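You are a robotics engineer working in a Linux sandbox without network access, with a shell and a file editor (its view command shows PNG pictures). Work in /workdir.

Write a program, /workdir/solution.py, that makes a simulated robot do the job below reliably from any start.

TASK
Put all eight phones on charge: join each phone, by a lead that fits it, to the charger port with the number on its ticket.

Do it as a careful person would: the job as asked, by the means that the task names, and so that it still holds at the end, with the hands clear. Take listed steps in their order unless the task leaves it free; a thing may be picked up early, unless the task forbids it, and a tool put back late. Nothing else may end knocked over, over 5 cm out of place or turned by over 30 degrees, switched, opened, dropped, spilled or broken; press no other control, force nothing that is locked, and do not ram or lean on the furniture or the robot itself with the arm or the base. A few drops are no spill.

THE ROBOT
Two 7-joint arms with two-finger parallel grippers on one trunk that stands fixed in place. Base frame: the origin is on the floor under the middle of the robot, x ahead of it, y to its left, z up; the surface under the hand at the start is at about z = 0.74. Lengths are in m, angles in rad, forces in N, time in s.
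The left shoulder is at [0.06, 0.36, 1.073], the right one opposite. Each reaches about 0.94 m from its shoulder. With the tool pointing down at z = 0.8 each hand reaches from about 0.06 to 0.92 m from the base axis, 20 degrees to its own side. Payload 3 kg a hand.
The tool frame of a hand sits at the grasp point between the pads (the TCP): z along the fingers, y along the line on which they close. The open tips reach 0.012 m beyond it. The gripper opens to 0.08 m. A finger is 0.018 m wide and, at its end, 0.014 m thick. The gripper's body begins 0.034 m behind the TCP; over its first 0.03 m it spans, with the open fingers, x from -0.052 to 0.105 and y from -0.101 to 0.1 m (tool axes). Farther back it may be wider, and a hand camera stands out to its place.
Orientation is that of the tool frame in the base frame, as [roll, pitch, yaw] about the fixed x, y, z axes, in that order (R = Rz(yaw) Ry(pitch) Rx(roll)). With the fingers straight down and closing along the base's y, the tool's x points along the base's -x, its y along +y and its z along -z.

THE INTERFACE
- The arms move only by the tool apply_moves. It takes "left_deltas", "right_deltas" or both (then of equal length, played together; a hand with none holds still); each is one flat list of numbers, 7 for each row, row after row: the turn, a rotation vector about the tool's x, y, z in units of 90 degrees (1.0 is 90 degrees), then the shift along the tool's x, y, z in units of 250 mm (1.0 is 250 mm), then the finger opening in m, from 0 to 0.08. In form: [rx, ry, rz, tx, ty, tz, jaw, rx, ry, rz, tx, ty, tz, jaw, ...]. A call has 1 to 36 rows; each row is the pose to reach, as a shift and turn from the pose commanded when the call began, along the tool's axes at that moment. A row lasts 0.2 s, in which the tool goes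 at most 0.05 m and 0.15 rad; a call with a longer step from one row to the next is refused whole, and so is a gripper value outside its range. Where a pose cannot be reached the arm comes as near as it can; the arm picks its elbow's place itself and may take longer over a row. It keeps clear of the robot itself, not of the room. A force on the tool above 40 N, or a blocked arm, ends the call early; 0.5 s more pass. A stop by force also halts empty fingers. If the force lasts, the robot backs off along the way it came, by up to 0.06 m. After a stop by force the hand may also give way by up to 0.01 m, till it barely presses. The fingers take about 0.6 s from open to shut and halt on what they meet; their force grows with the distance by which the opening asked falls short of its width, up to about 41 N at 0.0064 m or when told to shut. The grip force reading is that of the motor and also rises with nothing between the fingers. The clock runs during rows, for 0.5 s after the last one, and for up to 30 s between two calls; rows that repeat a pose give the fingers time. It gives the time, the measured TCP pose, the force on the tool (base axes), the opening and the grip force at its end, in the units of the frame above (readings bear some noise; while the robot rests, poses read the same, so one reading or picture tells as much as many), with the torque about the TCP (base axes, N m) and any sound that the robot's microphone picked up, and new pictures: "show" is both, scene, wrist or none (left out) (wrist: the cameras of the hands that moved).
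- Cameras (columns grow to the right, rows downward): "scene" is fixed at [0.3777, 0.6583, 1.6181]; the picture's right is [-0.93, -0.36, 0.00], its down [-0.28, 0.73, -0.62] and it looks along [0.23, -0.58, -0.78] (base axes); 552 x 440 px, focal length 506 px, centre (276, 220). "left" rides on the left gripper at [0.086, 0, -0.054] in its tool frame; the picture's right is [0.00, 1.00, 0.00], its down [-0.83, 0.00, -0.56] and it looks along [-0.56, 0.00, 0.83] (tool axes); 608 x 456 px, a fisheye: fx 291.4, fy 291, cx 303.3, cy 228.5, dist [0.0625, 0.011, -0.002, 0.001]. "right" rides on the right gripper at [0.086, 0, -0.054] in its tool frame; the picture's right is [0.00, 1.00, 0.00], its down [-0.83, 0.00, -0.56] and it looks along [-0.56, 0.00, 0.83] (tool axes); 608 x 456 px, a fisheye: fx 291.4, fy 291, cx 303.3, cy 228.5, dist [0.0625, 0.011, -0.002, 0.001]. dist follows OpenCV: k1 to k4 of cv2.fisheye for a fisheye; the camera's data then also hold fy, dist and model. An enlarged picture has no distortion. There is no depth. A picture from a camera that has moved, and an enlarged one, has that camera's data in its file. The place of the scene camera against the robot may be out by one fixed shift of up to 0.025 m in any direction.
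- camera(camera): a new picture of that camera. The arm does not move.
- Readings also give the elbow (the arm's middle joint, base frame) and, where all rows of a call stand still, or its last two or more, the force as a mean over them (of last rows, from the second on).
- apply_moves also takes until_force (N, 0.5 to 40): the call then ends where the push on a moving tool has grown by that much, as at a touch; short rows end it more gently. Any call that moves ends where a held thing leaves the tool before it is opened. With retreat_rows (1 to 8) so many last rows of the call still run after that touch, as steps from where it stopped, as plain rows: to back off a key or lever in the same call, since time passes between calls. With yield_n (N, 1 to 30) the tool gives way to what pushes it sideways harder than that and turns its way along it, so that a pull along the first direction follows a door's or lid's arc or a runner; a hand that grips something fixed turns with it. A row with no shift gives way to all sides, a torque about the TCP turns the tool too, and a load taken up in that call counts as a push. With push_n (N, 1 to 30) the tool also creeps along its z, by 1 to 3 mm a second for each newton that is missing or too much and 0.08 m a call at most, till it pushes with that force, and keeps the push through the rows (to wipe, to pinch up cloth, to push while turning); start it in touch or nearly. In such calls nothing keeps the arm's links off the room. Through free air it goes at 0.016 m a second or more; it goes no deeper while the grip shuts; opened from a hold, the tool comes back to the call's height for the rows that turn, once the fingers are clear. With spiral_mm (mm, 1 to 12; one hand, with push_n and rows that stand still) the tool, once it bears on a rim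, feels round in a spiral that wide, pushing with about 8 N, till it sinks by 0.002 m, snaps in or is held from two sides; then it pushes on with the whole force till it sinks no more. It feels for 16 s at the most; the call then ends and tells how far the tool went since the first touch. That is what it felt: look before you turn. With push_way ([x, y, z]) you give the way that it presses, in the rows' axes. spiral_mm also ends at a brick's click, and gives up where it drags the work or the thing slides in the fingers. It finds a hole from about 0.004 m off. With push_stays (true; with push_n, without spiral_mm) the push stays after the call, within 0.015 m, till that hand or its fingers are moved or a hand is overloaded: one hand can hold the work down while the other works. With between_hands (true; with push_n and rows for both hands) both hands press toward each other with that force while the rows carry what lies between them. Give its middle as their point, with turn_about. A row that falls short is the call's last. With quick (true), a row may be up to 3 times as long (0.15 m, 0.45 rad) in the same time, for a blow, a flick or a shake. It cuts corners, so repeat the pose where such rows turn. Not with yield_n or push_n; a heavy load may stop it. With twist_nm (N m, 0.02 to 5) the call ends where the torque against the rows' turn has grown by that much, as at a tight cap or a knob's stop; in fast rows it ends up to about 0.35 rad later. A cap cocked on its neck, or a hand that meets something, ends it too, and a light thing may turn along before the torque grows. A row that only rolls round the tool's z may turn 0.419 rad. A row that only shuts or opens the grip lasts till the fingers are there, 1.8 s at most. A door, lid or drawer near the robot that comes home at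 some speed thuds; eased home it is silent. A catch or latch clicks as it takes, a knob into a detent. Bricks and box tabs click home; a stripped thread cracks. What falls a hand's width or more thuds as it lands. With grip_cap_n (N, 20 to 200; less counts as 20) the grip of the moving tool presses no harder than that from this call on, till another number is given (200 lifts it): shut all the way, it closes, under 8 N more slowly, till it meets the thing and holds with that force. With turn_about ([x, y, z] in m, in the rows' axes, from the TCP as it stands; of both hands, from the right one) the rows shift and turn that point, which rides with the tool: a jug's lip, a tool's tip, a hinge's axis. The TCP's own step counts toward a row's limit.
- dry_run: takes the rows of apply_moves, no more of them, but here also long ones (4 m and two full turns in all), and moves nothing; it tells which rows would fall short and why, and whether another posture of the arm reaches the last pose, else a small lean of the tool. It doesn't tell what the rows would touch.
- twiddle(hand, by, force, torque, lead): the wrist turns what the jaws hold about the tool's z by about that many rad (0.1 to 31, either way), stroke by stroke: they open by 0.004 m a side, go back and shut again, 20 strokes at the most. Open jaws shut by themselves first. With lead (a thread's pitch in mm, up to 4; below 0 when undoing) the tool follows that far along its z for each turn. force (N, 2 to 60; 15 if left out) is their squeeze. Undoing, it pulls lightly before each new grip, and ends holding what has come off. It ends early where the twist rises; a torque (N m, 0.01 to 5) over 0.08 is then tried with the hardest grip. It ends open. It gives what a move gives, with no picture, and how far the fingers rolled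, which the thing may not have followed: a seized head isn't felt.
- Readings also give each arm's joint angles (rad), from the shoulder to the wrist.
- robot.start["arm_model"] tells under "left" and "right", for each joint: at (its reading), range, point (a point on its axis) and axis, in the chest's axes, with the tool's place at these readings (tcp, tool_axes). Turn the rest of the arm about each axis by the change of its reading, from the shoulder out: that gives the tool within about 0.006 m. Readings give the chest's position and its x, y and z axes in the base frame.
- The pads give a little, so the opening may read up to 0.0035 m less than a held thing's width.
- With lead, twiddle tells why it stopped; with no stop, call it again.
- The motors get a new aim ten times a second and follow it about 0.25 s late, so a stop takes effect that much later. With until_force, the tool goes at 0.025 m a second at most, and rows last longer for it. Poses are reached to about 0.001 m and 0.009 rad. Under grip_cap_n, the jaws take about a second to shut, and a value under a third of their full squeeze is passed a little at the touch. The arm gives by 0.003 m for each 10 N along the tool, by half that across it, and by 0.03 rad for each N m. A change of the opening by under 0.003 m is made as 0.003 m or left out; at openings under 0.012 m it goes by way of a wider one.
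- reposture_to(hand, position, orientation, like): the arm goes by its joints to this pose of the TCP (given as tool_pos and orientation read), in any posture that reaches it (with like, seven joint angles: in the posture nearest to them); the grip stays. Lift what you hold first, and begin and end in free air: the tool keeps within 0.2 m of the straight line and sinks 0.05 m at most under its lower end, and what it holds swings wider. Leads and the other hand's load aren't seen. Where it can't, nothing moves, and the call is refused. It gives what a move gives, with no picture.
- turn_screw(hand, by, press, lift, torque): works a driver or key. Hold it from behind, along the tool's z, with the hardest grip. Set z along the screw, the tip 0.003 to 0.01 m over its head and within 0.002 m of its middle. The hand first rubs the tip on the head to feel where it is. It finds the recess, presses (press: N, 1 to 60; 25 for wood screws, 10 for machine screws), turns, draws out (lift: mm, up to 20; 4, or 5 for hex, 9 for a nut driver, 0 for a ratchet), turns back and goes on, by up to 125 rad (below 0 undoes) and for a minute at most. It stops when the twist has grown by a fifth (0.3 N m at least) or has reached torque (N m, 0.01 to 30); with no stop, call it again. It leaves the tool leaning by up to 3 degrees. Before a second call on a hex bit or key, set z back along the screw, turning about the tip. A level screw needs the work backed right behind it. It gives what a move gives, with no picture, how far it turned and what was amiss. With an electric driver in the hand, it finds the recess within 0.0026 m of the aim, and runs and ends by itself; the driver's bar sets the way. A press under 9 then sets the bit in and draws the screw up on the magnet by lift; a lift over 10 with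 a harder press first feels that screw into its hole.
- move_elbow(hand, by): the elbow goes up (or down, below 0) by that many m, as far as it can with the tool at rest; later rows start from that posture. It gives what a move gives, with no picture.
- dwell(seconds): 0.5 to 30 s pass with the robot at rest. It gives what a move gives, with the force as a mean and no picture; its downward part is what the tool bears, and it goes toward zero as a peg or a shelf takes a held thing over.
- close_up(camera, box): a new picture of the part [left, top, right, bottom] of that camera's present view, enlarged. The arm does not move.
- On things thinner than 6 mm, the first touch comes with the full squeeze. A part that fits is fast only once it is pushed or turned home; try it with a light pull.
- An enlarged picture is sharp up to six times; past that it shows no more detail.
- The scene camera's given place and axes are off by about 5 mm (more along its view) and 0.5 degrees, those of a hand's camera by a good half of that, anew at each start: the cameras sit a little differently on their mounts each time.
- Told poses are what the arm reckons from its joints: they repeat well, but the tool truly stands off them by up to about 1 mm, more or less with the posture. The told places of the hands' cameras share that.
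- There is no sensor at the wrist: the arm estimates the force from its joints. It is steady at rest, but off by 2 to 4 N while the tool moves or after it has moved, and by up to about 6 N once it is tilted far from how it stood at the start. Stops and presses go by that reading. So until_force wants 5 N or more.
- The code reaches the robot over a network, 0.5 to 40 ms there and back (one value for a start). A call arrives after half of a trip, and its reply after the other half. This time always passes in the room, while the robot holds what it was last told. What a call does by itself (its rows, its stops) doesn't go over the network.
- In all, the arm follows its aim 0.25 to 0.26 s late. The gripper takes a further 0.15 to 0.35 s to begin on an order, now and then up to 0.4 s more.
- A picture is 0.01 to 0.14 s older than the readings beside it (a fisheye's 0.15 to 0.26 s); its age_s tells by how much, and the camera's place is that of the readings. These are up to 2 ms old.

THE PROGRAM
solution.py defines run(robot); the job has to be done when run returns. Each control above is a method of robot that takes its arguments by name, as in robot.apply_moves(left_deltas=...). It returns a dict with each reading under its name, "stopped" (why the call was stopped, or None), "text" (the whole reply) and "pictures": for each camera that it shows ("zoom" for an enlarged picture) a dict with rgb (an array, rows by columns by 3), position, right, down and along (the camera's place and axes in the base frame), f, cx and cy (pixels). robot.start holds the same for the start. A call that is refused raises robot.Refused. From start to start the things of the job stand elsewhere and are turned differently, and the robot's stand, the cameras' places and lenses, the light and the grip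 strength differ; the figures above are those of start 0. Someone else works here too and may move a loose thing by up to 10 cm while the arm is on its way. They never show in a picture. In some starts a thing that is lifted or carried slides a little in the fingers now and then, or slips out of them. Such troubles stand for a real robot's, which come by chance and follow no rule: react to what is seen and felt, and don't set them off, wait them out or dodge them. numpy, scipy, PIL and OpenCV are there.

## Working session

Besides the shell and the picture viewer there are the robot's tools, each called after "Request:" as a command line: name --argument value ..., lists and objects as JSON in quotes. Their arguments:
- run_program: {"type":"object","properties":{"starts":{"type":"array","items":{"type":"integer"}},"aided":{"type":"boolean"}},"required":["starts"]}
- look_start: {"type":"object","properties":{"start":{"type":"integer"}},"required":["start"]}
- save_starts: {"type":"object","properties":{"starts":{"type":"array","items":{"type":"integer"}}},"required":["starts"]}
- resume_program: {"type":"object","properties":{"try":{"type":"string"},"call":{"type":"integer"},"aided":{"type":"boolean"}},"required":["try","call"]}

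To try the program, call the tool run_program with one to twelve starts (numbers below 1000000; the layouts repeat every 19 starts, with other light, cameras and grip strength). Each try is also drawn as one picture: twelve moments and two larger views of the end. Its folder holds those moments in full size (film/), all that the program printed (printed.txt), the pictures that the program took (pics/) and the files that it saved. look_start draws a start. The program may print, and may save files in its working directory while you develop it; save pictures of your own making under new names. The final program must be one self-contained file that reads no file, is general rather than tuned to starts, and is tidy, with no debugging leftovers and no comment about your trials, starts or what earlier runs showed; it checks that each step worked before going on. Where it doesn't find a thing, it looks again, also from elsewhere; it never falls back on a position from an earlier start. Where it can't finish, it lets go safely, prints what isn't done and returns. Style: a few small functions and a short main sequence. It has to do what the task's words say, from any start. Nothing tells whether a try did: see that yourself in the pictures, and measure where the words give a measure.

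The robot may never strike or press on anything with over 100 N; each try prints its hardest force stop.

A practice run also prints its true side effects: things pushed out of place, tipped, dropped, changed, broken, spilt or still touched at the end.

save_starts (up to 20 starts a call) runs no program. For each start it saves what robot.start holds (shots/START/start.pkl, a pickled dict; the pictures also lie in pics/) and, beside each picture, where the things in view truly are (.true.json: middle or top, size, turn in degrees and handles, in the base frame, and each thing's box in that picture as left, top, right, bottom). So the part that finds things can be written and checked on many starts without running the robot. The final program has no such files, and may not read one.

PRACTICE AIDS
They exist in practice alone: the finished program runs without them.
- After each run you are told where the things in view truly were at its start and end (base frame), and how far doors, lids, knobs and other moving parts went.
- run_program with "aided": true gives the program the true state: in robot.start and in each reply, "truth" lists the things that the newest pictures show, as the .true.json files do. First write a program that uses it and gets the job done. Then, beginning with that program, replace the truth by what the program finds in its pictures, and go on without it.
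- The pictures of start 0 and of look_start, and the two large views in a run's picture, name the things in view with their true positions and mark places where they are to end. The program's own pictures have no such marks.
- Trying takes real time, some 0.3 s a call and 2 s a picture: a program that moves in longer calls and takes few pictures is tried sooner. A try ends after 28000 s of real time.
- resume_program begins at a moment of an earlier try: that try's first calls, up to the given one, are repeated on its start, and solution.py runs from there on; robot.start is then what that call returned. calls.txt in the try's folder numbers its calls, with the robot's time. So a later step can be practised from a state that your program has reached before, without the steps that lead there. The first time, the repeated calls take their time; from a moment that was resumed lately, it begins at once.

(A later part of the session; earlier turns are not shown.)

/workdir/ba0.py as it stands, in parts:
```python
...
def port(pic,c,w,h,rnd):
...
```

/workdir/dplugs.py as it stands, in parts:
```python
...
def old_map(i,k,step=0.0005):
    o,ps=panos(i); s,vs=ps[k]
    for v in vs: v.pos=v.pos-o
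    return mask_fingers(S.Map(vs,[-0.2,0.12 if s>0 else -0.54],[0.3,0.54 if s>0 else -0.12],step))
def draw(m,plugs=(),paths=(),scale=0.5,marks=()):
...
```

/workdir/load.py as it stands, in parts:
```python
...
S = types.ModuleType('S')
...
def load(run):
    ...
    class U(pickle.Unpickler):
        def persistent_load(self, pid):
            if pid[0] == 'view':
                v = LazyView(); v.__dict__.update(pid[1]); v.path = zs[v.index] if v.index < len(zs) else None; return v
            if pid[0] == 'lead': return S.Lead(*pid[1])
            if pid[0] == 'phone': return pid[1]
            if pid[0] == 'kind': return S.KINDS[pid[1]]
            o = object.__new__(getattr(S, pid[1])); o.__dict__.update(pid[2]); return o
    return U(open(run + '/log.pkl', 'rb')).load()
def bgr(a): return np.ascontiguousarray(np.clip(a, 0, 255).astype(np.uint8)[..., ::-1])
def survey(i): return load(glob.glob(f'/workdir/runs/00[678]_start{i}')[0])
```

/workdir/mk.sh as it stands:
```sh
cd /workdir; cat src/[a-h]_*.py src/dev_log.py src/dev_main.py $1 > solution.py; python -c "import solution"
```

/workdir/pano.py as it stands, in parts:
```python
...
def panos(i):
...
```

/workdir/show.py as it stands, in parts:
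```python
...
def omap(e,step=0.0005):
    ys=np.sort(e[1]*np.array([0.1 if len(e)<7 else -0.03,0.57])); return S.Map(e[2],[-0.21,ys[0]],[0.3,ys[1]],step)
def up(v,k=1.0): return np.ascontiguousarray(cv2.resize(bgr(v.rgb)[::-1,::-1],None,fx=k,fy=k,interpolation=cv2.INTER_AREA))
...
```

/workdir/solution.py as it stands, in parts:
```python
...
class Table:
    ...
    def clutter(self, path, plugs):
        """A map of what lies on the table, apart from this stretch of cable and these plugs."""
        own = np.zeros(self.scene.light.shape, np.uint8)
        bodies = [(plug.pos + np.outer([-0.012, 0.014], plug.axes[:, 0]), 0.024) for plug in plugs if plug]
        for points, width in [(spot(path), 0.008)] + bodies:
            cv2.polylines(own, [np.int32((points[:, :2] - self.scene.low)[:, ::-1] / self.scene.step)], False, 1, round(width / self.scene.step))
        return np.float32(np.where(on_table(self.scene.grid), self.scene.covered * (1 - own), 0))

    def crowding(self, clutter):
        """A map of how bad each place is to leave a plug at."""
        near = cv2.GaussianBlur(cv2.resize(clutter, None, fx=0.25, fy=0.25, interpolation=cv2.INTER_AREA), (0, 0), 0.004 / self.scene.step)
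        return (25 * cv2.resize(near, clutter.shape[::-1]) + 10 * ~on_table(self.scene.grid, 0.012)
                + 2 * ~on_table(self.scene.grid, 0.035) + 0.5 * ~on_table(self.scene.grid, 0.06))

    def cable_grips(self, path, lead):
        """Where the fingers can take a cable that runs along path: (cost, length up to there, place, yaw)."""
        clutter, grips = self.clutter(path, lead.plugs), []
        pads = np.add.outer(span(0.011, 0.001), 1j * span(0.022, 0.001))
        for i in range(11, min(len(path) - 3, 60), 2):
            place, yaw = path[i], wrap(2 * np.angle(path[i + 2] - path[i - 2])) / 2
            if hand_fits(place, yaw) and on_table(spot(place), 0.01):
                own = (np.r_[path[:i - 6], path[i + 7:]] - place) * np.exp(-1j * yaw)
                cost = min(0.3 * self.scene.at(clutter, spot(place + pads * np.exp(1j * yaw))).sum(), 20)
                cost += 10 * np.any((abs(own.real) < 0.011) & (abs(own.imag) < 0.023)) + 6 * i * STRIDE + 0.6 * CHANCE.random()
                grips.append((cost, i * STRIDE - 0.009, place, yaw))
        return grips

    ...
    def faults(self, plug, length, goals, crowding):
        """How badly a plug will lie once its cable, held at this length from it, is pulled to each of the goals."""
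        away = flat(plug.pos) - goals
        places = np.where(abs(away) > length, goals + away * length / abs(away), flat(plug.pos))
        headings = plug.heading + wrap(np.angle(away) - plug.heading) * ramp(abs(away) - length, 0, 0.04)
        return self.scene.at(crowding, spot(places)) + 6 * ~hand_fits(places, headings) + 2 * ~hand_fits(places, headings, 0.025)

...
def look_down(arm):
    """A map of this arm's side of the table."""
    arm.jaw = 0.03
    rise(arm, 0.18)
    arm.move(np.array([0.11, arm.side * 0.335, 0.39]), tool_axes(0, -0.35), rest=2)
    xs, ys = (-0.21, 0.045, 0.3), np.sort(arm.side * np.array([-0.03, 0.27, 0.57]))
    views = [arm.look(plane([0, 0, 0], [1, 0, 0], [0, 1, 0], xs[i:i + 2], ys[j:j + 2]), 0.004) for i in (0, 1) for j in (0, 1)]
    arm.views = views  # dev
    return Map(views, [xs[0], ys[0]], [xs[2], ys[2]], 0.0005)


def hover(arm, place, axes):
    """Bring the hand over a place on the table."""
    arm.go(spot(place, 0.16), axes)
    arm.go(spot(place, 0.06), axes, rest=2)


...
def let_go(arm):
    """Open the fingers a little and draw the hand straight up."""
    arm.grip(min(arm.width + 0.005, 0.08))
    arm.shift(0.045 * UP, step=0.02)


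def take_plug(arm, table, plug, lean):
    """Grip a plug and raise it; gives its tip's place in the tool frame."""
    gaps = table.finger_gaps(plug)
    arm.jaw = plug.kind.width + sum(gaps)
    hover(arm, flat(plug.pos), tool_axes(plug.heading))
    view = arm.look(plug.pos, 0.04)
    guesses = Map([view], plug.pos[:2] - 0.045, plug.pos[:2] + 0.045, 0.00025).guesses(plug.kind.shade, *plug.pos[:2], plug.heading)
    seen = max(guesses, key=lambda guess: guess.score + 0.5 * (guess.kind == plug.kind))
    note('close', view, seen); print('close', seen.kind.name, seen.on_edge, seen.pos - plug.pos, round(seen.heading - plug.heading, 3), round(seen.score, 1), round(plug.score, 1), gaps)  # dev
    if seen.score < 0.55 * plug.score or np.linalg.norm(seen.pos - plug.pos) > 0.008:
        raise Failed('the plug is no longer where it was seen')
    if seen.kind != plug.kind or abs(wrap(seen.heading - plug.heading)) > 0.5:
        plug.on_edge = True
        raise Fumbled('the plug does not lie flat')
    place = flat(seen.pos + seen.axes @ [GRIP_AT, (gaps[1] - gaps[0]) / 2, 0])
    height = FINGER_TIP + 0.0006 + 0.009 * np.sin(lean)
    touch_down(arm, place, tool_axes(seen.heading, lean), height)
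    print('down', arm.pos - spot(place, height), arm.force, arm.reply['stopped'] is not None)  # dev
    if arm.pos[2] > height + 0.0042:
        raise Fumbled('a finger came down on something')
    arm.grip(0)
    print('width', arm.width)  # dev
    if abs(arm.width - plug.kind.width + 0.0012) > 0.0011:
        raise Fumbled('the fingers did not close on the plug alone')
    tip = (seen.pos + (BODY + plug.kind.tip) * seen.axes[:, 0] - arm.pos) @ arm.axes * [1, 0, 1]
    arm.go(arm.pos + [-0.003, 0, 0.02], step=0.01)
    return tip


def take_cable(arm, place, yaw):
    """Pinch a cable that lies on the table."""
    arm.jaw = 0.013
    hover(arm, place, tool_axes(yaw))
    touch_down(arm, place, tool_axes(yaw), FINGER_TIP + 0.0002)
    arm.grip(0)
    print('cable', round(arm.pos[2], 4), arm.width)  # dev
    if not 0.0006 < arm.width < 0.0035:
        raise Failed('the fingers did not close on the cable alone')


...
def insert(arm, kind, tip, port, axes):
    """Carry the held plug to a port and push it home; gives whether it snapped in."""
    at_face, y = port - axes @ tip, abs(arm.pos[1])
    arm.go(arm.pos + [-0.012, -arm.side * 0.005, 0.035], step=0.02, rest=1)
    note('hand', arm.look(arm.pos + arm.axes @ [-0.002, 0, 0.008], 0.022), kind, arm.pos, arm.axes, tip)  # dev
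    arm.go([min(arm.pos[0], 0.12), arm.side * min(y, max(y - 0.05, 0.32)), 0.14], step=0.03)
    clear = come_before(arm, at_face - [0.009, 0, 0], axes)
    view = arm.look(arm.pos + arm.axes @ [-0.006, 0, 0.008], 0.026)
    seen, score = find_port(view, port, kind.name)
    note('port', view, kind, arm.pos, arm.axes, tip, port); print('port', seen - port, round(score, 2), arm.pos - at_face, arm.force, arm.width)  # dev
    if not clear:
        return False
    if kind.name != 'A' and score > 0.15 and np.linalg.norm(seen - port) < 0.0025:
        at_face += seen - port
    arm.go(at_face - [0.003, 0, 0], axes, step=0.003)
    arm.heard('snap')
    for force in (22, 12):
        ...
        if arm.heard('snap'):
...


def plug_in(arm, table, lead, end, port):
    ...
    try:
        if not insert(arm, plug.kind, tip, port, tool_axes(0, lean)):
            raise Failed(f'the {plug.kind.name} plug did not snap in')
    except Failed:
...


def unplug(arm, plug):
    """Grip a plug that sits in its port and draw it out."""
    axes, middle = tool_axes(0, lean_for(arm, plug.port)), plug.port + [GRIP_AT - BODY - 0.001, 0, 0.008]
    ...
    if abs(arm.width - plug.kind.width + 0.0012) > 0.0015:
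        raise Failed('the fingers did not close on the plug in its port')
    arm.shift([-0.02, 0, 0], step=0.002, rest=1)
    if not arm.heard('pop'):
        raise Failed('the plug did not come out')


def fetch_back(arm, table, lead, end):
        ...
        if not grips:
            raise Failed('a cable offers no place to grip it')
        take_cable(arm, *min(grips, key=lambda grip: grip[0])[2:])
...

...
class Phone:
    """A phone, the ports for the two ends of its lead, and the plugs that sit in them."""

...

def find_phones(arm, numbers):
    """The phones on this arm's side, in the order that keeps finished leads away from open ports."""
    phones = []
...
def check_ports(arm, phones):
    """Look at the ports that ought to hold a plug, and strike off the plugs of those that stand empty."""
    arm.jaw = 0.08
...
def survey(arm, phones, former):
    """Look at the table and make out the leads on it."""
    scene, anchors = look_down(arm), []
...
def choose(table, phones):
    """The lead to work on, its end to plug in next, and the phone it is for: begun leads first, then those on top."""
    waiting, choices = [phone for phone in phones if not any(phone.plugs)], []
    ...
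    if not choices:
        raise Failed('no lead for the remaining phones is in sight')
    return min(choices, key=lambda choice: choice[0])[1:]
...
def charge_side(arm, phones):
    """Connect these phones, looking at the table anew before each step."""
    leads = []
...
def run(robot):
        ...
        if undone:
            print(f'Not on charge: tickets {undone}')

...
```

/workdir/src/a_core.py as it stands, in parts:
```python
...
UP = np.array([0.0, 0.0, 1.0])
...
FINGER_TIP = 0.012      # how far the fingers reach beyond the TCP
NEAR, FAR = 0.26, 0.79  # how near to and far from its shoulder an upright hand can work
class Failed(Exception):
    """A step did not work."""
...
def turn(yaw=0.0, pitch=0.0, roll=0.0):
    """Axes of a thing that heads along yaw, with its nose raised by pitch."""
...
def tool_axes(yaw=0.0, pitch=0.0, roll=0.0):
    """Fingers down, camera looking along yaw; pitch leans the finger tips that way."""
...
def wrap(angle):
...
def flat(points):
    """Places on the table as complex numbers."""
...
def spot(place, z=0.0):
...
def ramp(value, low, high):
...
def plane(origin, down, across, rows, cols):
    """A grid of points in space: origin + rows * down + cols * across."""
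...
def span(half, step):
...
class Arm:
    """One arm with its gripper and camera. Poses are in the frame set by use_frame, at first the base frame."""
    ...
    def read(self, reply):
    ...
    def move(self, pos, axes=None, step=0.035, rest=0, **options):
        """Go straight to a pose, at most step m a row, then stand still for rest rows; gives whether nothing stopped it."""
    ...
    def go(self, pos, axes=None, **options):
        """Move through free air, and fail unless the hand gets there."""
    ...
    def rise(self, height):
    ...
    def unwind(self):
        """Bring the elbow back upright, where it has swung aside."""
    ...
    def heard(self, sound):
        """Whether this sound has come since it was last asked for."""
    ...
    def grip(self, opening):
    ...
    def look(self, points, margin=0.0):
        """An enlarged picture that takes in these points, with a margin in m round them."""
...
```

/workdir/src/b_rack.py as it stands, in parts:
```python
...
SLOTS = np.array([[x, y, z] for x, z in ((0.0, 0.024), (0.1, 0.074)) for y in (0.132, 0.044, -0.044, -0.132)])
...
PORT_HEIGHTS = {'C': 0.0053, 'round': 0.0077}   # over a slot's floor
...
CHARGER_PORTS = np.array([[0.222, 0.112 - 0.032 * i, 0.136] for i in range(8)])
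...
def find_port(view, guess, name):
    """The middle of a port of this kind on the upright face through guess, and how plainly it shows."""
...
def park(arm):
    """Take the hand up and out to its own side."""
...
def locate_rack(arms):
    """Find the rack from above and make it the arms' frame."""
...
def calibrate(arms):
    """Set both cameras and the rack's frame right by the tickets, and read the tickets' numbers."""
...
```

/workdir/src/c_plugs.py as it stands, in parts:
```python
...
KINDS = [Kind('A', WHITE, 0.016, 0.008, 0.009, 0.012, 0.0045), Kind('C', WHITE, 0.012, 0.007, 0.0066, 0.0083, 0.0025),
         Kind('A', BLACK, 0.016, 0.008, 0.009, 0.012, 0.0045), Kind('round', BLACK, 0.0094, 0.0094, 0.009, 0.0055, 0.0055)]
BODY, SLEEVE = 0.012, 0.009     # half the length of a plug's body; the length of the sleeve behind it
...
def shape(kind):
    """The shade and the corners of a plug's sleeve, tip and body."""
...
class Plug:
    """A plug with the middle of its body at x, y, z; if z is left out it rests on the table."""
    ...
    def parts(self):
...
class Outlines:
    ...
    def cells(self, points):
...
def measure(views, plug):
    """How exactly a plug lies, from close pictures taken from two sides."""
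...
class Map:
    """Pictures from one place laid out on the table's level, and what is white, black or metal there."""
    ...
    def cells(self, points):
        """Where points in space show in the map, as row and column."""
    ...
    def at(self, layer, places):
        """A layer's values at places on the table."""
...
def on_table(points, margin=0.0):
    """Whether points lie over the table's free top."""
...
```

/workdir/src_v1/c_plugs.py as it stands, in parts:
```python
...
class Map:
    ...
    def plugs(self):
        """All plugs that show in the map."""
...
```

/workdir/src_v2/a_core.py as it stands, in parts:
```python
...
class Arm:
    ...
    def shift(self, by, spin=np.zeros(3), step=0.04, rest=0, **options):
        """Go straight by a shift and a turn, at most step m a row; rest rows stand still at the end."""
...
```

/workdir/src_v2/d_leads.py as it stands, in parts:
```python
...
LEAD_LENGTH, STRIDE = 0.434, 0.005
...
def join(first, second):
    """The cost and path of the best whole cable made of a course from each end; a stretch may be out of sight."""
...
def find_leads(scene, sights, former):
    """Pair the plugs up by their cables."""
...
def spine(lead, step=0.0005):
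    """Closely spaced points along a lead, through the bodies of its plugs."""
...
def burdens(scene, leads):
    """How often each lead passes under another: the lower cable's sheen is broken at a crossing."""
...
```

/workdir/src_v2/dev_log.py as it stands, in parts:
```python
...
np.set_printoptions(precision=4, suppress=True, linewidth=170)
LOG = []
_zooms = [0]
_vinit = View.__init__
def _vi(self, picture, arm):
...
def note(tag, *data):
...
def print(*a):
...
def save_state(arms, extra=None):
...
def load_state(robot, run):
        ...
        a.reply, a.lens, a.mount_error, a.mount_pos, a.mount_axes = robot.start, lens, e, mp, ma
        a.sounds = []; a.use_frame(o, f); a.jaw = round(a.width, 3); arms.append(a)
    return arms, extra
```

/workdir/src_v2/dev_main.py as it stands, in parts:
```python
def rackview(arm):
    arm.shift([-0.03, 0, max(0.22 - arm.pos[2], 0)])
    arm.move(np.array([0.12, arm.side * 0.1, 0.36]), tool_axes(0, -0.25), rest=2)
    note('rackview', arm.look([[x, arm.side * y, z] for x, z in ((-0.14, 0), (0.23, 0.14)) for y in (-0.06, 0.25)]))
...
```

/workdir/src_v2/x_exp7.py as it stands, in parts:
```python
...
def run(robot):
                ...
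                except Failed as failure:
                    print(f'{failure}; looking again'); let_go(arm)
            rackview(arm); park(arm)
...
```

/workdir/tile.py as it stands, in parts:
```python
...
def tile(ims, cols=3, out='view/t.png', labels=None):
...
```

```bash
cd /workdir && cat > src/e_plan.py <<'E'

# ---------------------------------------------------------------- where the hand can grip

# What stands in the hand's way, each as (front, half its width, top): the plugs in the lower row, the lower step,
# the plugs in the upper row, the upper step, the charger with its plugs, the wall.
OBSTACLES = [(-0.04, 0.14, 0.04), (-0.003, 0.186, 0.04), (0.06, 0.14, 0.09), (0.097, 0.186, 0.09), (0.185, 0.186, 0.2), (0.325, 9, 9)]
GRIPPER = np.array([a + 1j * b for a in (-0.026, 0.026) for b in span(0.102, 0.0085)]
                   + [a + 1j * b for a in np.linspace(-0.105, 0.052, 18) for b in (-0.017, 0.017)])
FINGERS = np.array([a + 1j * b for a in (-0.009, 0.009) for b in (-0.028, 0.028)])
GRIP_AT = -0.002        # where the fingers take a plug, from the middle of its body
CHANCE = np.random.default_rng(0)
Pull = namedtuple('Pull', 'cost place yaw goal goal_yaw')


def hand_fits(arm, places, yaws, height=FINGER_TIP, margin=0.005):
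    """Whether the upright hand can stand at this height over these places, turned to these yaws."""
    places, yaws = np.asarray(places), wrap(np.asarray(yaws))
    fits = (abs(places - arm.shoulder) > NEAR) & (arm.side * yaws > -2.7) & (arm.side * yaws < 1.9)
    for outline, bottom in ((GRIPPER, height + 0.034), (FINGERS, height - FINGER_TIP)):
        points = places[..., None] + np.exp(1j * yaws)[..., None] * outline
        x, y = points.real + margin, abs(points.imag) - margin
        for front, half_width, top in OBSTACLES:
            fits = fits & ~((x > front) & (y < half_width) & (top > bottom)).any(-1)
    return fits


def grip_yaw(arm, place, heading):
    """The yaw at which the hand can close on a thing that lies along heading: ahead if it can be, else facing about."""
    yaws = wrap(heading + np.add.outer([0, np.pi], [0, 0.12, -0.12, 0.24, -0.24, 0.36, -0.36, 0.48, -0.48]).ravel())
    return next(iter(yaws[hand_fits(arm, place, yaws)]), None)


class Table:
    """What lies on an arm's side of the rack. Anchors are the plugged-in ends of leads whose other end is still loose."""

    def __init__(self, arm, scene, anchors, former):
        sights = scene.sights()
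        self.arm, self.scene, self.plugs = arm, scene, [sight[0] for sight in sights]
        self.leads = find_leads(scene, sights + [[anchor] for anchor in anchors], former)

    def crowded(self, plug):
        """Whether another plug lies where the fingers would go."""
        others = [flat(p.pos) + np.exp(1j * p.heading) * (a + 0.5j * b * p.kind.width) for p in self.plugs
                  for a in span(0.018, 0.006) for b in (-1, 1) if np.linalg.norm(p.pos - plug.pos) > 0.007]
        others = (np.array(others) - flat(plug.pos)) * np.exp(-1j * plug.heading)
        return np.any((abs(others.real - GRIP_AT) < 0.011) & (abs(others.imag) < plug.kind.width / 2 + 0.017))

    def clutter(self, path, plugs):
        """A map of what lies on the table, apart from this stretch of cable and these plugs."""
        own = np.zeros(self.scene.light.shape, np.uint8)
        bodies = [(plug.pos + np.outer([-0.012, 0.014], plug.axes[:, 0]), 0.024) for plug in plugs if plug]
        for points, width in [(spot(path), 0.008)] + bodies:
            cv2.polylines(own, [np.int32((points[:, :2] - self.scene.low)[:, ::-1] / Map.step)], False, 1, round(width / Map.step))
        return np.float32(np.where(on_table(self.scene.grid), self.scene.covered * (1 - own), 0))

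    def crowding(self, path, plugs):
        """A map of how bad each place is to leave a plug at."""
        clutter, grid = self.clutter(path, plugs), self.scene.grid
        near = cv2.GaussianBlur(cv2.resize(clutter, None, fx=0.25, fy=0.25, interpolation=cv2.INTER_AREA), (0, 0), 7)
        return (25 * cv2.resize(near, clutter.shape[::-1])
                + 10 * ~on_table(grid, 0.012) + 2 * ~on_table(grid, 0.035) + 0.5 * ~on_table(grid, 0.06))

    def cable_grips(self, path, lead):
        """Where the fingers can take a cable that runs along path: (cost, length up to there, place, yaw)."""
        clutter, grips = self.clutter(path, lead.plugs), []
        pads = np.add.outer(span(0.011, 0.001), 1j * span(0.022, 0.001))
        for i in range(10, min(len(path) - 3, 60), 2):
            place, heading = path[i], wrap(2 * np.angle(path[i + 2] - path[i - 2])) / 2
            yaw = grip_yaw(self.arm, place, heading)
            if yaw is not None and on_table(spot(place), 0.01):
                own = (np.r_[path[:i - 6], path[i + 7:]] - place) * np.exp(-1j * yaw)
                cost = min(0.3 * self.scene.at(clutter, spot(place + pads * np.exp(1j * yaw))).sum(), 20)
                cost += 10 * np.any((abs(own.real) < 0.011) & (abs(own.imag) < 0.023)) + 3 * abs(np.sin(yaw - heading))
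                grips.append((cost + 8 * i * STRIDE + 0.6 * CHANCE.random(), i * STRIDE - 0.009, place, yaw))
        return grips

    def faults(self, plug, length, goals, crowding):
        """How badly a plug will lie once its cable, held at this length from it, is pulled to each of the goals."""
        away = flat(plug.pos) - goals
        places = np.where(abs(away) > length, goals + away * length / abs(away), flat(plug.pos))
        headings = plug.heading + wrap(np.angle(away) - plug.heading) * ramp(abs(away) - length, 0, 0.04)
        return (self.scene.at(crowding, spot(places)) + 6 * ~hand_fits(self.arm, places, headings)
                + 2 * ~hand_fits(self.arm, places, headings, margin=0.025))

    def plan_pull(self, lead, end):
        """How to pull a lead by its cable so that the plug at this end comes to lie free; None if there is no way."""
        plug, other = lead.plugs[end], lead.plugs[1 - end]
        path, pulls = flat(spine(lead, STRIDE))[::1 - 2 * end], []
        goals = flat(plane([0, 0], [1, 0], [0, self.arm.side], np.arange(-0.1, 0.25, 0.02), np.arange(0.18, 0.48, 0.02))).ravel()
        crowdings = [self.crowding(path[:30], [plug]), self.crowding(path, lead.plugs)]
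        for cost, length, place, yaw in self.cable_grips(path, lead):
            twist = wrap(np.angle((flat(plug.pos) - goals) / (flat(plug.pos) - place)))
            yaws, rest = yaw + np.clip(twist, -0.9, 0.9), LEAD_LENGTH + BODY + SLEEVE - length
            cost += 4 * abs(goals - place) + 3 * ramp(abs(twist), 0.9, 1.6) + self.faults(plug, length, goals, crowdings[length > 0.13])
            cost += 99 * (abs(flat(plug.pos) - goals) < length + 0.025) + 99 * (abs(twist) > 1.6)
            for share in (0.33, 0.67, 1):
                cost += 99 * ~hand_fits(self.arm, place + share * (goals - place), yaw + share * (yaws - yaw))
            if other and other.phone:
                cost += 99 * (np.linalg.norm(spot(goals) - other.port + [2 * BODY + SLEEVE, 0, 0], axis=1) > rest - 0.04)
            elif other:
                cost += 0.5 * self.faults(other, rest + BODY + SLEEVE, goals, crowdings[1])
            pulls.append(Pull(cost.min(), place, yaw, goals[cost.argmin()], yaws[cost.argmin()]))
        return min((pull for pull in pulls if pull.cost < 90), key=lambda pull: pull.cost, default=None)

    def free_pose(self, lead, end, about=False):
        """A free place and the hand's yaw for putting this end of a lead down, within its cable's reach."""
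        plug, other, arm = lead.plugs[end], lead.plugs[1 - end], self.arm
        places, heading = flat(self.scene.grid[::20, ::20]).ravel(), arm.side * 1.0 * bool(other and other.phone)
        crowding, yaw = self.crowding(flat(spine(lead, STRIDE))[::1 - 2 * end][:30], [plug]), wrap(heading + np.pi * about)
        cost = self.scene.at(crowding, spot(places)) + 5 * abs(places - 0.06 - 0.35j * arm.side) + 0.3 * CHANCE.random(len(places))
        cost += 99 * ~hand_fits(arm, places, heading, margin=0.015) + 99 * ~hand_fits(arm, places, yaw)
        if other:
            apart = np.linalg.norm(spot(places) - (other.port if other.phone else other.pos), axis=1)
            cost += 3 * abs(apart - (0.36 if other.phone else 0.2)) + 50 * ramp(apart, 0.39, 0.45)
        return places[np.argmin(cost)], yaw
E
cat > src/f_hands.py <<'E'

# ---------------------------------------------------------------- handling

GAP = 0.0025    # between an open finger and the plug


def look_down(arm):
    """A map of this arm's side of the table."""
    arm.jaw = 0.03
    arm.rise(0.18)
    arm.move(np.array([0.11, arm.side * 0.335, 0.39]), tool_axes(0, -0.35), rest=2)
    arm.unwind()
    arm.go(np.array([0.11, arm.side * 0.335, 0.39]), tool_axes(0, -0.35))
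    xs, ys = (-0.21, 0.045, 0.3), np.sort(arm.side * np.array([-0.03, 0.27, 0.57]))
    views = [arm.look(plane([0, 0, 0], [1, 0, 0], [0, 1, 0], xs[i:i + 2], ys[j:j + 2]), 0.004) for i in (0, 1) for j in (0, 1)]
    arm.views = views  # dev
    return Map(views, [xs[0], ys[0]], [xs[2], ys[2]])


def hover(arm, place, axes):
    """Bring the hand over a place on the table."""
    if arm.pos[2] > 0.17:
        arm.go(spot(place, 0.16), axes)
    arm.go(spot(place, 0.06), axes, rest=2)


def touch_down(arm, pos, axes):
    """Lower the hand to a place on the table, slowly and by feel at the end."""
    arm.go(pos + 0.016 * UP, axes, step=0.02)
    arm.move(pos, axes, until_force=7, rest=1)


def let_go(arm):
    """Open the fingers a little and draw the hand straight up."""
    arm.grip(min(arm.width + 0.005, 0.08))
    arm.move(arm.pos + 0.045 * UP, step=0.02)


def inspect(arm, plug, yaw):
    """Look at a plug from close by, aslant and then from behind; gives how exactly it lies."""
    place, views = flat(plug.pos), []
    asides = place + 1j * np.exp(1j * yaw) * arm.side * np.array([0.08, -0.08, 0.05, -0.05, 0.025, -0.025, 0])
    for where in (asides[np.argmax(hand_fits(arm, asides, yaw, 0.06))], place):
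        hover(arm, where, tool_axes(yaw))
        views.append(arm.look(plug.pos, 0.04))
    seen = measure(views, plug)
    note('pair', *views, plug, seen); print('close', seen.kind.name, seen.kind.shade, 'at', seen.pos, 'd', (1e3 * (seen.pos - plug.pos)).round(1), 'hd %.2f yaw %.2f roll %.2f pitch %.2f low %.1f score %.2f' % (seen.heading, yaw, seen.roll, seen.pitch, seen.low * 1e3, seen.score), seen.fits)  # dev
    if seen.score < 0.2 or abs(flat(seen.pos) - place) > 0.012:
        raise Failed('the plug is no longer where it was seen')
    return seen


def topple(arm, plug, yaw):
    """Tip over a plug that stands on edge, by sweeping a finger across its top."""
    axes, across = tool_axes(yaw), -np.sign(plug.roll + CHANCE.normal(0, 0.01) * 0) * turn(plug.heading)[:, 1]
    top = plug.pos + (FINGER_TIP + 0.002) * UP
    arm.jaw = 0.04
    touch_down(arm, top - 0.01 * across, axes)
    arm.move(top + 0.028 * across, axes, until_force=10)
    arm.rise(0.06)


def take_plug(arm, plug, yaw, lean):
    """Grip a plug and raise it; gives its tip's place in the tool frame, and the hand's lean that holds it level."""
    about = np.pi * (abs(wrap(yaw - plug.heading)) > np.pi / 2)
    pitch = 0 if about else np.clip(lean + plug.pitch, -0.35 * ramp(plug.pos[0], 0.2, 0.12), lean + 0.05)
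    skew, width = abs(wrap(yaw + about - plug.heading)), np.ptp(plug.parts()[2][1] @ turn(plug.heading)[:, 1])
    arm.jaw = width / np.cos(skew) + 0.018 * np.tan(skew) + 2 * GAP
    axes, middle = tool_axes(yaw, pitch), plug.pos + GRIP_AT * plug.axes[:, 0]
    depth = min(plug.kind.height / 2, middle[2] - 0.0006 - 0.009 * abs(np.sin(pitch)))
    pos = middle + (depth - FINGER_TIP) * axes[:, 2]
    touch_down(arm, pos, axes)
    print('down', (1e3 * (arm.pos - pos)).round(1), arm.reply['stopped'] is not None, 'depth %.1f' % (1e3 * depth))  # dev
    if arm.pos[2] > pos[2] + depth + 0.0008:
        raise Failed('a finger came down on something')
    opening = arm.jaw
    arm.grip(0)
    print('width %.1f of %.1f' % (1e3 * arm.width, 1e3 * width))  # dev
    if arm.width > width + 0.0002:      # a cable has got in between: grip above it
        arm.grip(opening)
        arm.move(pos + depth * UP, axes, rest=1)
        arm.grip(0)
        print('again %.1f' % (1e3 * arm.width))  # dev
    if not plug.kind.width - 0.0026 < arm.width < width + 0.0002:
        raise Failed('the fingers did not close on the plug alone')
    tip = (plug.pos + (BODY + plug.kind.tip) * plug.axes[:, 0] - arm.pos) @ tool_axes(plug.heading, pitch) * [1, 0, 1]
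    arm.go(arm.pos + 0.02 * UP - 0.003 * plug.axes[:, 0], step=0.01)
    return tip, pitch - plug.pitch


def take_cable(arm, place, yaw):
    """Pinch a cable that lies on the table."""
    arm.jaw = 0.015
    hover(arm, place, tool_axes(yaw))
    touch_down(arm, spot(place, FINGER_TIP + 0.0002), tool_axes(yaw))
    arm.grip(0)
    print('cable', round(arm.pos[2], 4), arm.width)  # dev
    if not 0.0006 < arm.width < 0.0035:
        raise Failed('the fingers did not close on the cable alone')


def drag(arm, pull):
    """Pull a lead along the table by its cable."""
    note('drag', *pull[1:]); print('drag', np.round(pull, 3))  # dev
    take_cable(arm, pull.place, pull.yaw)
    arm.go(spot(pull.place, 0.025), step=0.012)
    arm.go(spot(pull.goal, 0.025), tool_axes(pull.goal_yaw), step=0.02)
    arm.move(spot(pull.goal, 0.016), until_force=7, rest=1)
    let_go(arm)


def put_down(arm, place, yaw, lean=0.0):
    """Lay what the hand holds on the table."""
    print('put', np.round(place, 3), round(yaw, 2), round(lean, 2))  # dev
    axes = tool_axes(yaw, np.clip(lean, 0, 0.14))
    arm.rise(0.06)
    arm.go(spot(place, np.clip(arm.pos[2], 0.06, 0.14)), axes, step=0.025)
    touch_down(arm, spot(place, 0.0145), axes)
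    let_go(arm)


def lean_for(arm, port):
    """How far the hand has to lean forward to reach a port."""
    return 0.14 * (abs(flat(port) - arm.shoulder) > FAR)


def insert(arm, kind, tip, port, axes):
    """Carry the held plug to a port and push it home; gives whether it snapped in."""
    at_face, y = port - axes @ tip, abs(arm.pos[1])
    arm.go(arm.pos + [-0.012, -arm.side * 0.005, 0.035], step=0.02)
    arm.go(np.array([min(arm.pos[0], 0.12), arm.side * min(y, max(y - 0.05, 0.32)), 0.14]), step=0.03)
    arm.go(spot(flat(at_face) - 0.021, max(at_face[2] + 0.025, 0.12)), axes, step=0.03)
    arm.go(at_face + [-0.013, 0, 0.02], axes, step=0.03)
    arm.move(at_face - [0.009, 0, 0], axes, until_force=10, rest=2)
    view = arm.look(arm.pos + arm.axes @ [-0.006, 0, 0.008], 0.026)
    seen, score = find_port(view, port, kind.name)
    note('port', view, kind, arm.pos, arm.axes, tip, port); print('port', (1e3 * (seen - port)).round(1), round(score, 2), (1e3 * (arm.pos - at_face)).round(1), arm.width)  # dev
    if np.linalg.norm(arm.pos - at_face + [0.009, 0, 0]) > 0.003:
        return False
    if kind.name != 'A' and score > 0.15 and np.linalg.norm(seen - port) < 0.0025:
        at_face += seen - port
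    arm.go(at_face - [0.003, 0, 0], axes, step=0.003)
    arm.heard('snap')
    for force in (22, 12):
        arm.move(at_face + [kind.tip + 0.012, 0, 0], axes, until_force=force, step=0.001)
        print('push', arm.reply['stopped'] is not None, (1e3 * (arm.pos - at_face)).round(1), arm.force.round(0), arm.sounds)  # dev
        if arm.heard('snap'):
            return True
    note('stuck', arm.look(arm.pos + arm.axes @ [-0.006, 0, 0.008], 0.026))  # dev
    arm.move(at_face - [0.012, 0, 0], axes, step=0.003)
    return False


def leave_rack(arm):
    """Lift what the hand holds clear of the rack and the charger."""
    arm.go(np.array([min(arm.pos[0], 0.17), arm.pos[1], max(arm.pos[2], 0.13)]), step=0.02)


def plug_in(arm, table, lead, end, port, yaw):
    """Push this end of a lead into port, or else lay it better for that; gives whether it went in."""
    plug, least = inspect(arm, lead.plugs[end], yaw), lean_for(arm, port)
    yaw = grip_yaw(arm, flat(plug.pos), plug.heading)
    if yaw is None:
        raise Failed('the hand has no room at the plug')
    about, roll = abs(wrap(yaw - plug.heading)) > np.pi / 2, abs(plug.roll) * (plug.kind.name != 'round')
    if roll > 0.9:
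        topple(arm, plug, yaw)
        return False
    tip, lean = take_plug(arm, plug, yaw, least)
    if not about and roll < 0.15 and least - (0.25 if end else 0.06) < lean < 0.35:
        if insert(arm, plug.kind, tip, port, tool_axes(0, lean)):
            let_go(arm)
            note('done', arm.look(port - [0.02, 0, 0], 0.04))  # dev
            return True
        print(f'the {plug.kind.name} plug did not snap in')
        leave_rack(arm)
    put_down(arm, *table.free_pose(lead, end, about), lean * (not about))
    return False


def unplug(arm, plug):
    """Grip a plug that sits in its port and draw it out."""
    axes, middle = tool_axes(0, lean_for(arm, plug.port)), plug.port + [GRIP_AT - BODY - 0.001, 0, 0.008]
    arm.jaw = plug.kind.width + 2 * GAP
    arm.go(spot(flat(middle) - 0.012, 0.2), axes)
    arm.go(middle + 0.02 * UP, axes, step=0.03)
    arm.move(middle, axes, until_force=8, rest=1)
    arm.grip(0)
    if abs(arm.width - plug.kind.width + 0.0012) > 0.0015:
        raise Failed('the fingers did not close on the plug in its port')
    arm.move(arm.pos - [0.02, 0, 0], step=0.002, rest=1)
    if not arm.heard('pop'):
        raise Failed('the plug did not come out')


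def fetch_back(arm, table, lead, end):
    """Draw a lead out by this end, so that its other end comes back on to the table."""
    plug = lead.plugs[end]
    print('fetch back', end, bool(plug.phone))  # dev
    if plug.phone:
        unplug(arm, plug)
        plug.phone.plugs[end] = None
    else:
        grips = table.cable_grips(flat(spine(lead, STRIDE))[::1 - 2 * end], lead)
        if not grips:
            raise Failed('a cable offers no place to grip it')
        take_cable(arm, *min(grips, key=lambda grip: grip[0])[2:])
    leave_rack(arm)
    arm.go(np.array([0.08, arm.side * 0.62, 0.33]), tool_axes(), step=0.025)
    put_down(arm, *table.free_pose(lead._replace(plugs=[p if p is plug else None for p in lead.plugs]), end))
E
cat > src/g_job.py <<'E'

# ---------------------------------------------------------------- the job

STEPS = 36      # the most looks and moves spent on one side


class Phone:
    """A phone, the ports for the two ends of its lead, and the plugs that sit in them."""

    def __init__(self, number, kind, port):
        self.number, self.kinds = int(number), ('A', kind)
        self.ports, self.plugs = (CHARGER_PORTS[number - 1], port), [None, None]


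def find_phones(arm, numbers):
    """The phones on this arm's side, in the order that keeps finished leads away from open ports."""
    phones = []
    slots = [4, 0, 1, 5] if arm.side > 0 else [7, 3, 2, 6]
    arm.go(SLOTS[slots[0]] + [-0.05, 0, 0.15], tool_axes())
    for slot in slots:
        arm.go(SLOTS[slot] + [-0.05, 0, 0.06], tool_axes(), rest=2)
        view = arm.look(SLOTS[slot] + 0.006 * UP, 0.03)
        finds = {name: find_port(view, SLOTS[slot] + height * UP, name) for name, height in PORT_HEIGHTS.items()}
        name = 'C' if finds['C'][1] > max(finds['round'][1], 0.27) else 'round'
        note('phone', view, slot); print('phone', numbers[slot], name, finds[name][0], [round(float(f[1]), 2) for f in finds.values()])  # dev
        phones.append(Phone(numbers[slot], name, finds[name][0]))
    return phones


def check_ports(arm, phones):
    """Look at the ports that ought to hold a plug, and strike off the plugs of those that stand empty."""
    arm.jaw = 0.08
    arm.rise(0.18)
    arm.move(np.array([-0.02, arm.side * 0.08, 0.2]), tool_axes(0, 0.2), rest=2)
    for phone, end in product(phones, (0, 1)):
        view = arm.look(phone.ports[end], 0.025)
        seen, score = find_port(view, phone.ports[end], phone.kinds[end])
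        note('check', view, phone.ports[end], phone.kinds[end], bool(phone.plugs[end])); print('check', phone.number, end, bool(phone.plugs[end]), round(score, 2), seen - phone.ports[end])  # dev


def survey(arm, phones, former):
    """Look at the table and make out the leads on it."""
    scene, anchors = look_down(arm), []
    for phone in phones:
        for plug in filter(None, [] if all(phone.plugs) else phone.plugs):
            anchors.append(Plug(plug.kind, *scene.low + scene.cells(plug.port - [BODY, 0, 0]) * scene.step, 0))
            anchors[-1].phone, anchors[-1].port, anchors[-1].score = phone, plug.port, 20
    table = Table(arm, scene, anchors, former)
    note('over', arm.side, arm.views, table.plugs, table.leads, anchors, former)  # dev
    print('leads', round(arm.reply['time']), [(''.join('-' if not p else p.kind.name[0] + '!' * int(abs(p.roll) > 1) + '*' * bool(p.phone) for p in l.plugs), round(next(c for o in scene.offers for c, _, m in o if m is l) + 8 * sum(p.score for p in l.plugs if p))) for l in table.leads], len(table.plugs))  # dev
    return table


def tries_at(plug, tried):
    """How often a plug has been tried where it lies now."""
    return sum(abs(flat(plug.pos) - place) < 0.012 for place in tried)


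def choose(table, phones, tried):
    """The lead to work on, its end to plug in next, and the phone it is for: begun leads first, then those on top."""
    waiting, choices = [phone for phone in phones if not any(phone.plugs)], []
    for lead, burden in zip(table.leads, burdens(table.scene, table.leads)):
        anchor = next((plug for plug in lead.plugs if plug and plug.phone), None)
        fitting = [phone for phone in waiting if phone.kinds[1] == ('C', 'round')[lead.shade]]
        cost = 3 * burden + 1.5 * sum(tries_at(plug, tried) for plug in lead.plugs if plug)
        if anchor:
            choices.append((-9, lead, 1 - anchor.end, anchor.phone))
        elif fitting and all(lead.plugs):
            plug = lead.plugs[0]
            awkward = table.crowded(plug) or grip_yaw(table.arm, flat(plug.pos), plug.heading) is None
            choices.append((cost + awkward + 0.7 * waiting.index(fitting[0]), lead, 0, fitting[0]))
        elif fitting:
            choices.append((cost + 2.5, lead, lead.plugs.index(None), fitting[0]))
    print('choices', [round(float(c[0]), 1) for c in choices])  # dev
    if not choices:
        raise Failed('no lead for the remaining phones is in sight')
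    return min(choices, key=lambda choice: choice[0])[1:]


def advance(arm, table, lead, end, phone, tried):
    """Plug in this end of a lead, or else lay it out so that this can be done; each try at one place takes another way."""
    plug, other = lead.plugs[end], lead.plugs[1 - end]
    tries = tries_at(plug or other, tried)
    tried.append(flat((plug or other).pos))
    yaw = grip_yaw(arm, flat(plug.pos), plug.heading) if plug and on_table(plug.pos, 0.006) else None
    pull = table.plan_pull(lead, end) if plug and (yaw is None or tries or table.crowded(plug)) else None
    ways = (['grip'] * (yaw is not None) + ['pull'] * bool(pull))[::-1 if pull and table.crowded(plug) else 1]
    ways += ways + ['fetch']
    way = ways[tries % len(ways)]
    print('way', way, ways, tries, plug and plug.pos, plug and round(plug.heading, 2))  # dev
    if way == 'pull':
        drag(arm, pull)
    elif way == 'fetch':
        fetch_back(arm, table, lead, 1 - end)
    elif plug_in(arm, table, lead, end, phone.ports[end], yaw):
        plug.phone, plug.port, phone.plugs[end] = phone, phone.ports[end], plug
        tried.clear()
        print('== in', phone.number, end, round(arm.reply['time']))  # dev


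def charge_side(arm, phones):
    """Connect these phones, looking at the table anew before each step."""
    leads, tried = [], []
    for _ in range(STEPS):
        try:
            table = survey(arm, phones, leads)
            leads = table.leads
            advance(arm, table, *choose(table, phones, tried), tried)
        except Failed as failure:
            print(f'{failure}; looking again')
            let_go(arm)
        if arm.heard('pop') or all(all(phone.plugs) for phone in phones):
            check_ports(arm, phones)
        if all(all(phone.plugs) for phone in phones):
            break
        if _ > DEV_STEPS: break  # dev
    rackview(arm)  # dev


def run(robot):
    arms = [Arm(robot, 'left'), Arm(robot, 'right')]
    locate_rack(arms)
    numbers = calibrate(arms)
    save_state(arms, numbers)  # dev
    for arm in arms:
        phones = find_phones(arm, numbers)
        charge_side(arm, phones)
        park(arm)
        undone = [phone.number for phone in phones if not all(phone.plugs)]
        if undone:
            print(f'Not on charge: tickets {undone}')
E
python - <<'E'
p='/workdir/src/dev_log.py'; s=open(p).read()
s=s.replace("    arm.shift([-0.03, 0, max(0.22 - arm.pos[2], 0)])\n","    arm.rise(0.22)\n")
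s=s.replace("a.sounds = []; a.use_frame","a.sounds = []; a.posture = [0.056, -0.356, -0.014, 2.199, -0.005, 1.299, 0.044]; a.use_frame")
s=s.replace("LOG = []\n","LOG = []\nDEV_STEPS = 20\n")
open(p,'w').write(s)
p='/workdir/load.py'; s=open(p).read()
s=s.replace("S.KINDS[pid[1]]","S.KINDS[pid[1]%4]")
s=s.replace("o.__dict__.update(pid[2]); return o","o.__dict__.update(pid[2])\n            if pid[1]=='Plug' and 'roll' not in o.__dict__: o.roll=o.pitch=0.\n            return o")
open(p,'w').write(s)
p='/workdir/show.py'; s=open(p).read()
s=s.replace("[0.3,ys[1]],step)","[0.3,ys[1]])")
open(p,'w').write(s)
p='/workdir/dplugs.py'; s=open(p).read()
s=s.replace("else -0.12],step))","else -0.12]))")
open(p,'w').write(s)
E
sh mk.sh
cat > dall.py <<'E'
# overview detection + planning on the 19 initial layouts
from show import *
import types
S.print=lambda *a:None
def job(a):
    i,k=a; t=time.time(); m=old_map(i,k); o,ps=panos(i); side=ps[k][0]
    arm=types.SimpleNamespace(side=side,shoulder=S.flat(np.array([.06,side*.36,0])-o))
    T=S.Table(arm,m,[],[]); t1=time.time(); b=S.burdens(m,T.leads); out=[]; paths=[]; marks=[]
    for l,bb in zip(T.leads,b):
        p=l.plugs[0]; s=''.join('-' if not q else q.kind.name[0]+'!'*int(abs(q.roll)>1) for q in l.plugs)
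        if p:
            y=S.grip_yaw(arm,S.flat(p.pos),p.heading); c=T.crowded(p); s+=f' b{bb:.0f}'+(' none' if y is None else f' sk{S.wrap(y-p.heading):.1f}')+' crowd'*int(c)
            if y is None or c:
                pl=T.plan_pull(l,0); s+=' NOPULL' if pl is None else f' pull{pl.cost:.0f}'
                if pl and bb<0.6: paths.append(S.spot(np.array([pl.place,pl.goal]))); marks.append(S.spot(pl.place))
        out.append(s)
    print(i,side,len(T.plugs),'%.1f %.1f'%(t1-t,time.time()-t1),'min %.1f'%min(p.score for p in T.plugs),out,flush=True)
    return draw(m,T.plugs,paths,scale=0.3,marks=marks)
if __name__=='__main__':
    from multiprocessing import Pool
    cv2.setNumThreads(1); J=[(i,k) for i in range(19) for k in (0,2)]
    with Pool(2) as p: ims=p.map(job,J,1)
    tile(ims,8,labels=[str(j) for j in J])
E
OMP_NUM_THREADS=1 python dall.py
```

```text
0 -1 7 4.1 0.2 min 3.5 ['AC b0 none pull14', 'AC b1 sk0.0', 'Ar b2 none pull7']
0 1 8 4.3 0.0 min 3.6 ['AC b0 sk0.0', 'AC b0 sk0.0', 'AC b0 sk0.0', 'Ar b1 sk0.0']
1 1 8 4.7 0.1 min 3.9 ['AC b1 sk0.0', 'AC b1 none pull7', 'AC b1 sk0.0', 'Ar b0 sk0.0']
1 -1 8 5.5 0.2 min 2.3 ['AC b0 none pull2', 'AC b1 sk0.0', 'A!C! b2 sk0.0 crowd pull3', 'Ar b0 none pull11']
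2 1 8 4.6 0.1 min 3.5 ['AC b3 sk0.0', 'AC b3 none pull6', 'AC b3 sk0.0', 'Ar b0 sk0.0']
2 -1 8 4.5 0.3 min 3.2 ['AC b0 none pull7', 'AC b1 none pull22', 'AC b2 sk0.0', 'Ar b0 none pull11']
3 1 7 3.3 0.1 min 3.7 ['AC b0 sk0.0', 'AC b0 sk0.0', 'AC b0 none pull6', '-r']
3 -1 7 3.6 0.2 min 3.2 ['AC b2 sk0.0', 'AC b0 none pull3', 'A- b0 sk-0.2', 'Ar b1 none pull6']
4 1 8 4.6 0.2 min 2.0 ['AC b2 none pull6', 'AC b0 none pull9', 'Ar b0 sk0.0']
4 -1 7 3.8 0.1 min 3.3 ['AC b0 sk0.0', 'AC b2 sk-0.5', 'Ar b1 none pull4']
5 1 6 3.8 0.1 min 4.2 ['AC b0 sk0.0', 'AC b1 sk0.5', 'AC b0 none pull3']
5 -1 8 3.8 0.1 min 3.4 ['AC b0 sk0.0', 'AC b0 sk0.0', 'AC b0 none NOPULL', 'Ar b1 none pull7']
6 1 8 4.2 0.1 min 3.4 ['AC b1 sk0.0', 'AC b1 none pull9', 'AC b1 sk0.0', 'Ar b0 sk0.0']
6 -1 8 4.4 0.1 min 3.5 ['AC b0 sk0.0', 'AC b0 sk0.0', 'AC b0 none pull5', 'Ar b0 none pull2']
7 1 8 4.3 0.1 min 2.1 ['AC b1 sk0.0', 'AC b1 none pull6', 'AC b1 sk0.0', 'A!r b0 sk0.0']
7 -1 8 4.4 0.2 min 3.2 ['AC b2 sk0.0', 'AC b0 sk0.0', 'AC b2 none pull3', 'Ar b0 none pull5']
8 1 7 3.5 0.1 min 3.7 ['AC b0 sk0.0', 'AC b1 sk0.0', 'AC b1 none pull6', '-r']
8 -1 7 4.1 0.1 min 3.2 ['AC b0 sk0.0', 'AC b0 sk0.0', 'Ar b0 none pull8']
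9 1 7 3.9 0.1 min 3.6 ['AC b0 sk0.0', 'AC b0 sk0.0', 'AC b0 none pull4', '-r']
9 -1 8 4.7 0.1 min 3.2 ['AC b1 sk0.0', 'AC b1 none pull12', 'AC b1 sk0.0', 'Ar b0 none pull9']
10 1 8 5.7 0.2 min 2.3 ['AC b1 none pull6', 'AC b0 sk0.0', 'AC b0 none pull3', 'A!r b0 sk0.0']
10 -1 7 4.2 0.2 min 3.1 ['AC b0 sk0.0 crowd pull1', 'AC b0 none pull4', 'Ar b0 none pull9']
11 1 7 3.8 0.2 min 2.7 ['AC b0 none pull6', 'AC b0 none pull5', 'A!r b0 sk0.0']
11 -1 8 4.1 0.1 min 3.2 ['AC b0 sk0.0', 'AC b0 sk0.0', 'AC b0 none pull6', 'Ar b0 none pull8']
12 1 8 3.7 0.1 min 3.0 ['AC b0 sk0.0', 'AC b0 none pull6', 'AC b1 sk0.0', 'Ar b0 sk0.0']
12 -1 8 4.7 0.1 min 3.1 ['AC b0 sk0.1', 'AC b0 sk0.0', 'AC b0 sk0.0', 'Ar b0 none pull6']
13 1 8 4.5 0.1 min 3.6 ['AC b2 sk0.0', 'AC b0 none pull4', 'AC b1 sk0.0', 'Ar b4 sk0.0']
13 -1 8 4.3 0.1 min 3.3 ['AC b1 sk0.1', 'AC b0 sk0.0', 'AC b0 sk0.0', 'Ar b1 none pull9']
14 1 8 4.5 0.1 min 1.9 ['AC b0 sk0.0', 'AC b0 none pull5', 'AC b0 sk0.0', 'A!r b0 sk0.0']
14 -1 7 4.7 0.2 min 2.0 ['AC b0 sk0.0', 'AC b0 none pull3', 'Ar b0 none pull4']
15 1 7 4.6 0.1 min 2.9 ['AC b0 sk0.0', 'AC b0 none pull6', 'AC b0 sk0.0']
15 -1 7 4.3 0.3 min 3.4 ['AC b3 none pull6', 'AC b0 sk0.0', 'Ar b0 none pull5']
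16 1 8 4.3 0.1 min 3.3 ['AC b0 sk0.0', 'AC b1 sk0.0', 'AC b0 none pull4', 'Ar b0 sk0.0']
16 -1 7 4.9 0.1 min 3.1 ['AC b0 sk0.0', 'AC b0 sk-0.5', '-C', 'Ar b2 none pull6']
17 1 8 4.1 0.1 min 3.2 ['AC b0 none pull6', 'AC b0 sk0.0', 'AC b0 sk0.0', 'Ar b0 sk0.0']
17 -1 8 3.7 0.2 min 3.3 ['AC b2 none pull5', 'AC b0 sk0.0', 'AC b3 sk0.0', 'Ar b0 none pull11']
18 1 8 4.2 0.1 min 3.6 ['AC b2 sk0.0', 'AC b2 none pull6', 'AC b0 sk0.0', 'Ar b0 sk0.0']
18 -1 8 4.4 0.2 min 3.5 ['AC b0 sk0.0', 'AC b0 none pull25', 'AC b0 sk0.0', 'Ar b1 none pull6']
```

```bash
cd /workdir && cat > /tmp/a.py <<'E'
import sys; sys.path.insert(0,'/workdir')
from show import *
ims=[];lab=[]
for i,k in ((4,0),(7,0),(1,2),(5,0),(3,0),(0,2),(14,2),(15,0)):
    m=old_map(i,k); ps=[s[0] for s in m.sights()]; ims.append(draw(m,ps,scale=0.5)); lab.append((i,k))
tile(ims,4,labels=lab)
E
python /tmp/a.py
```

```text
(no output)
```

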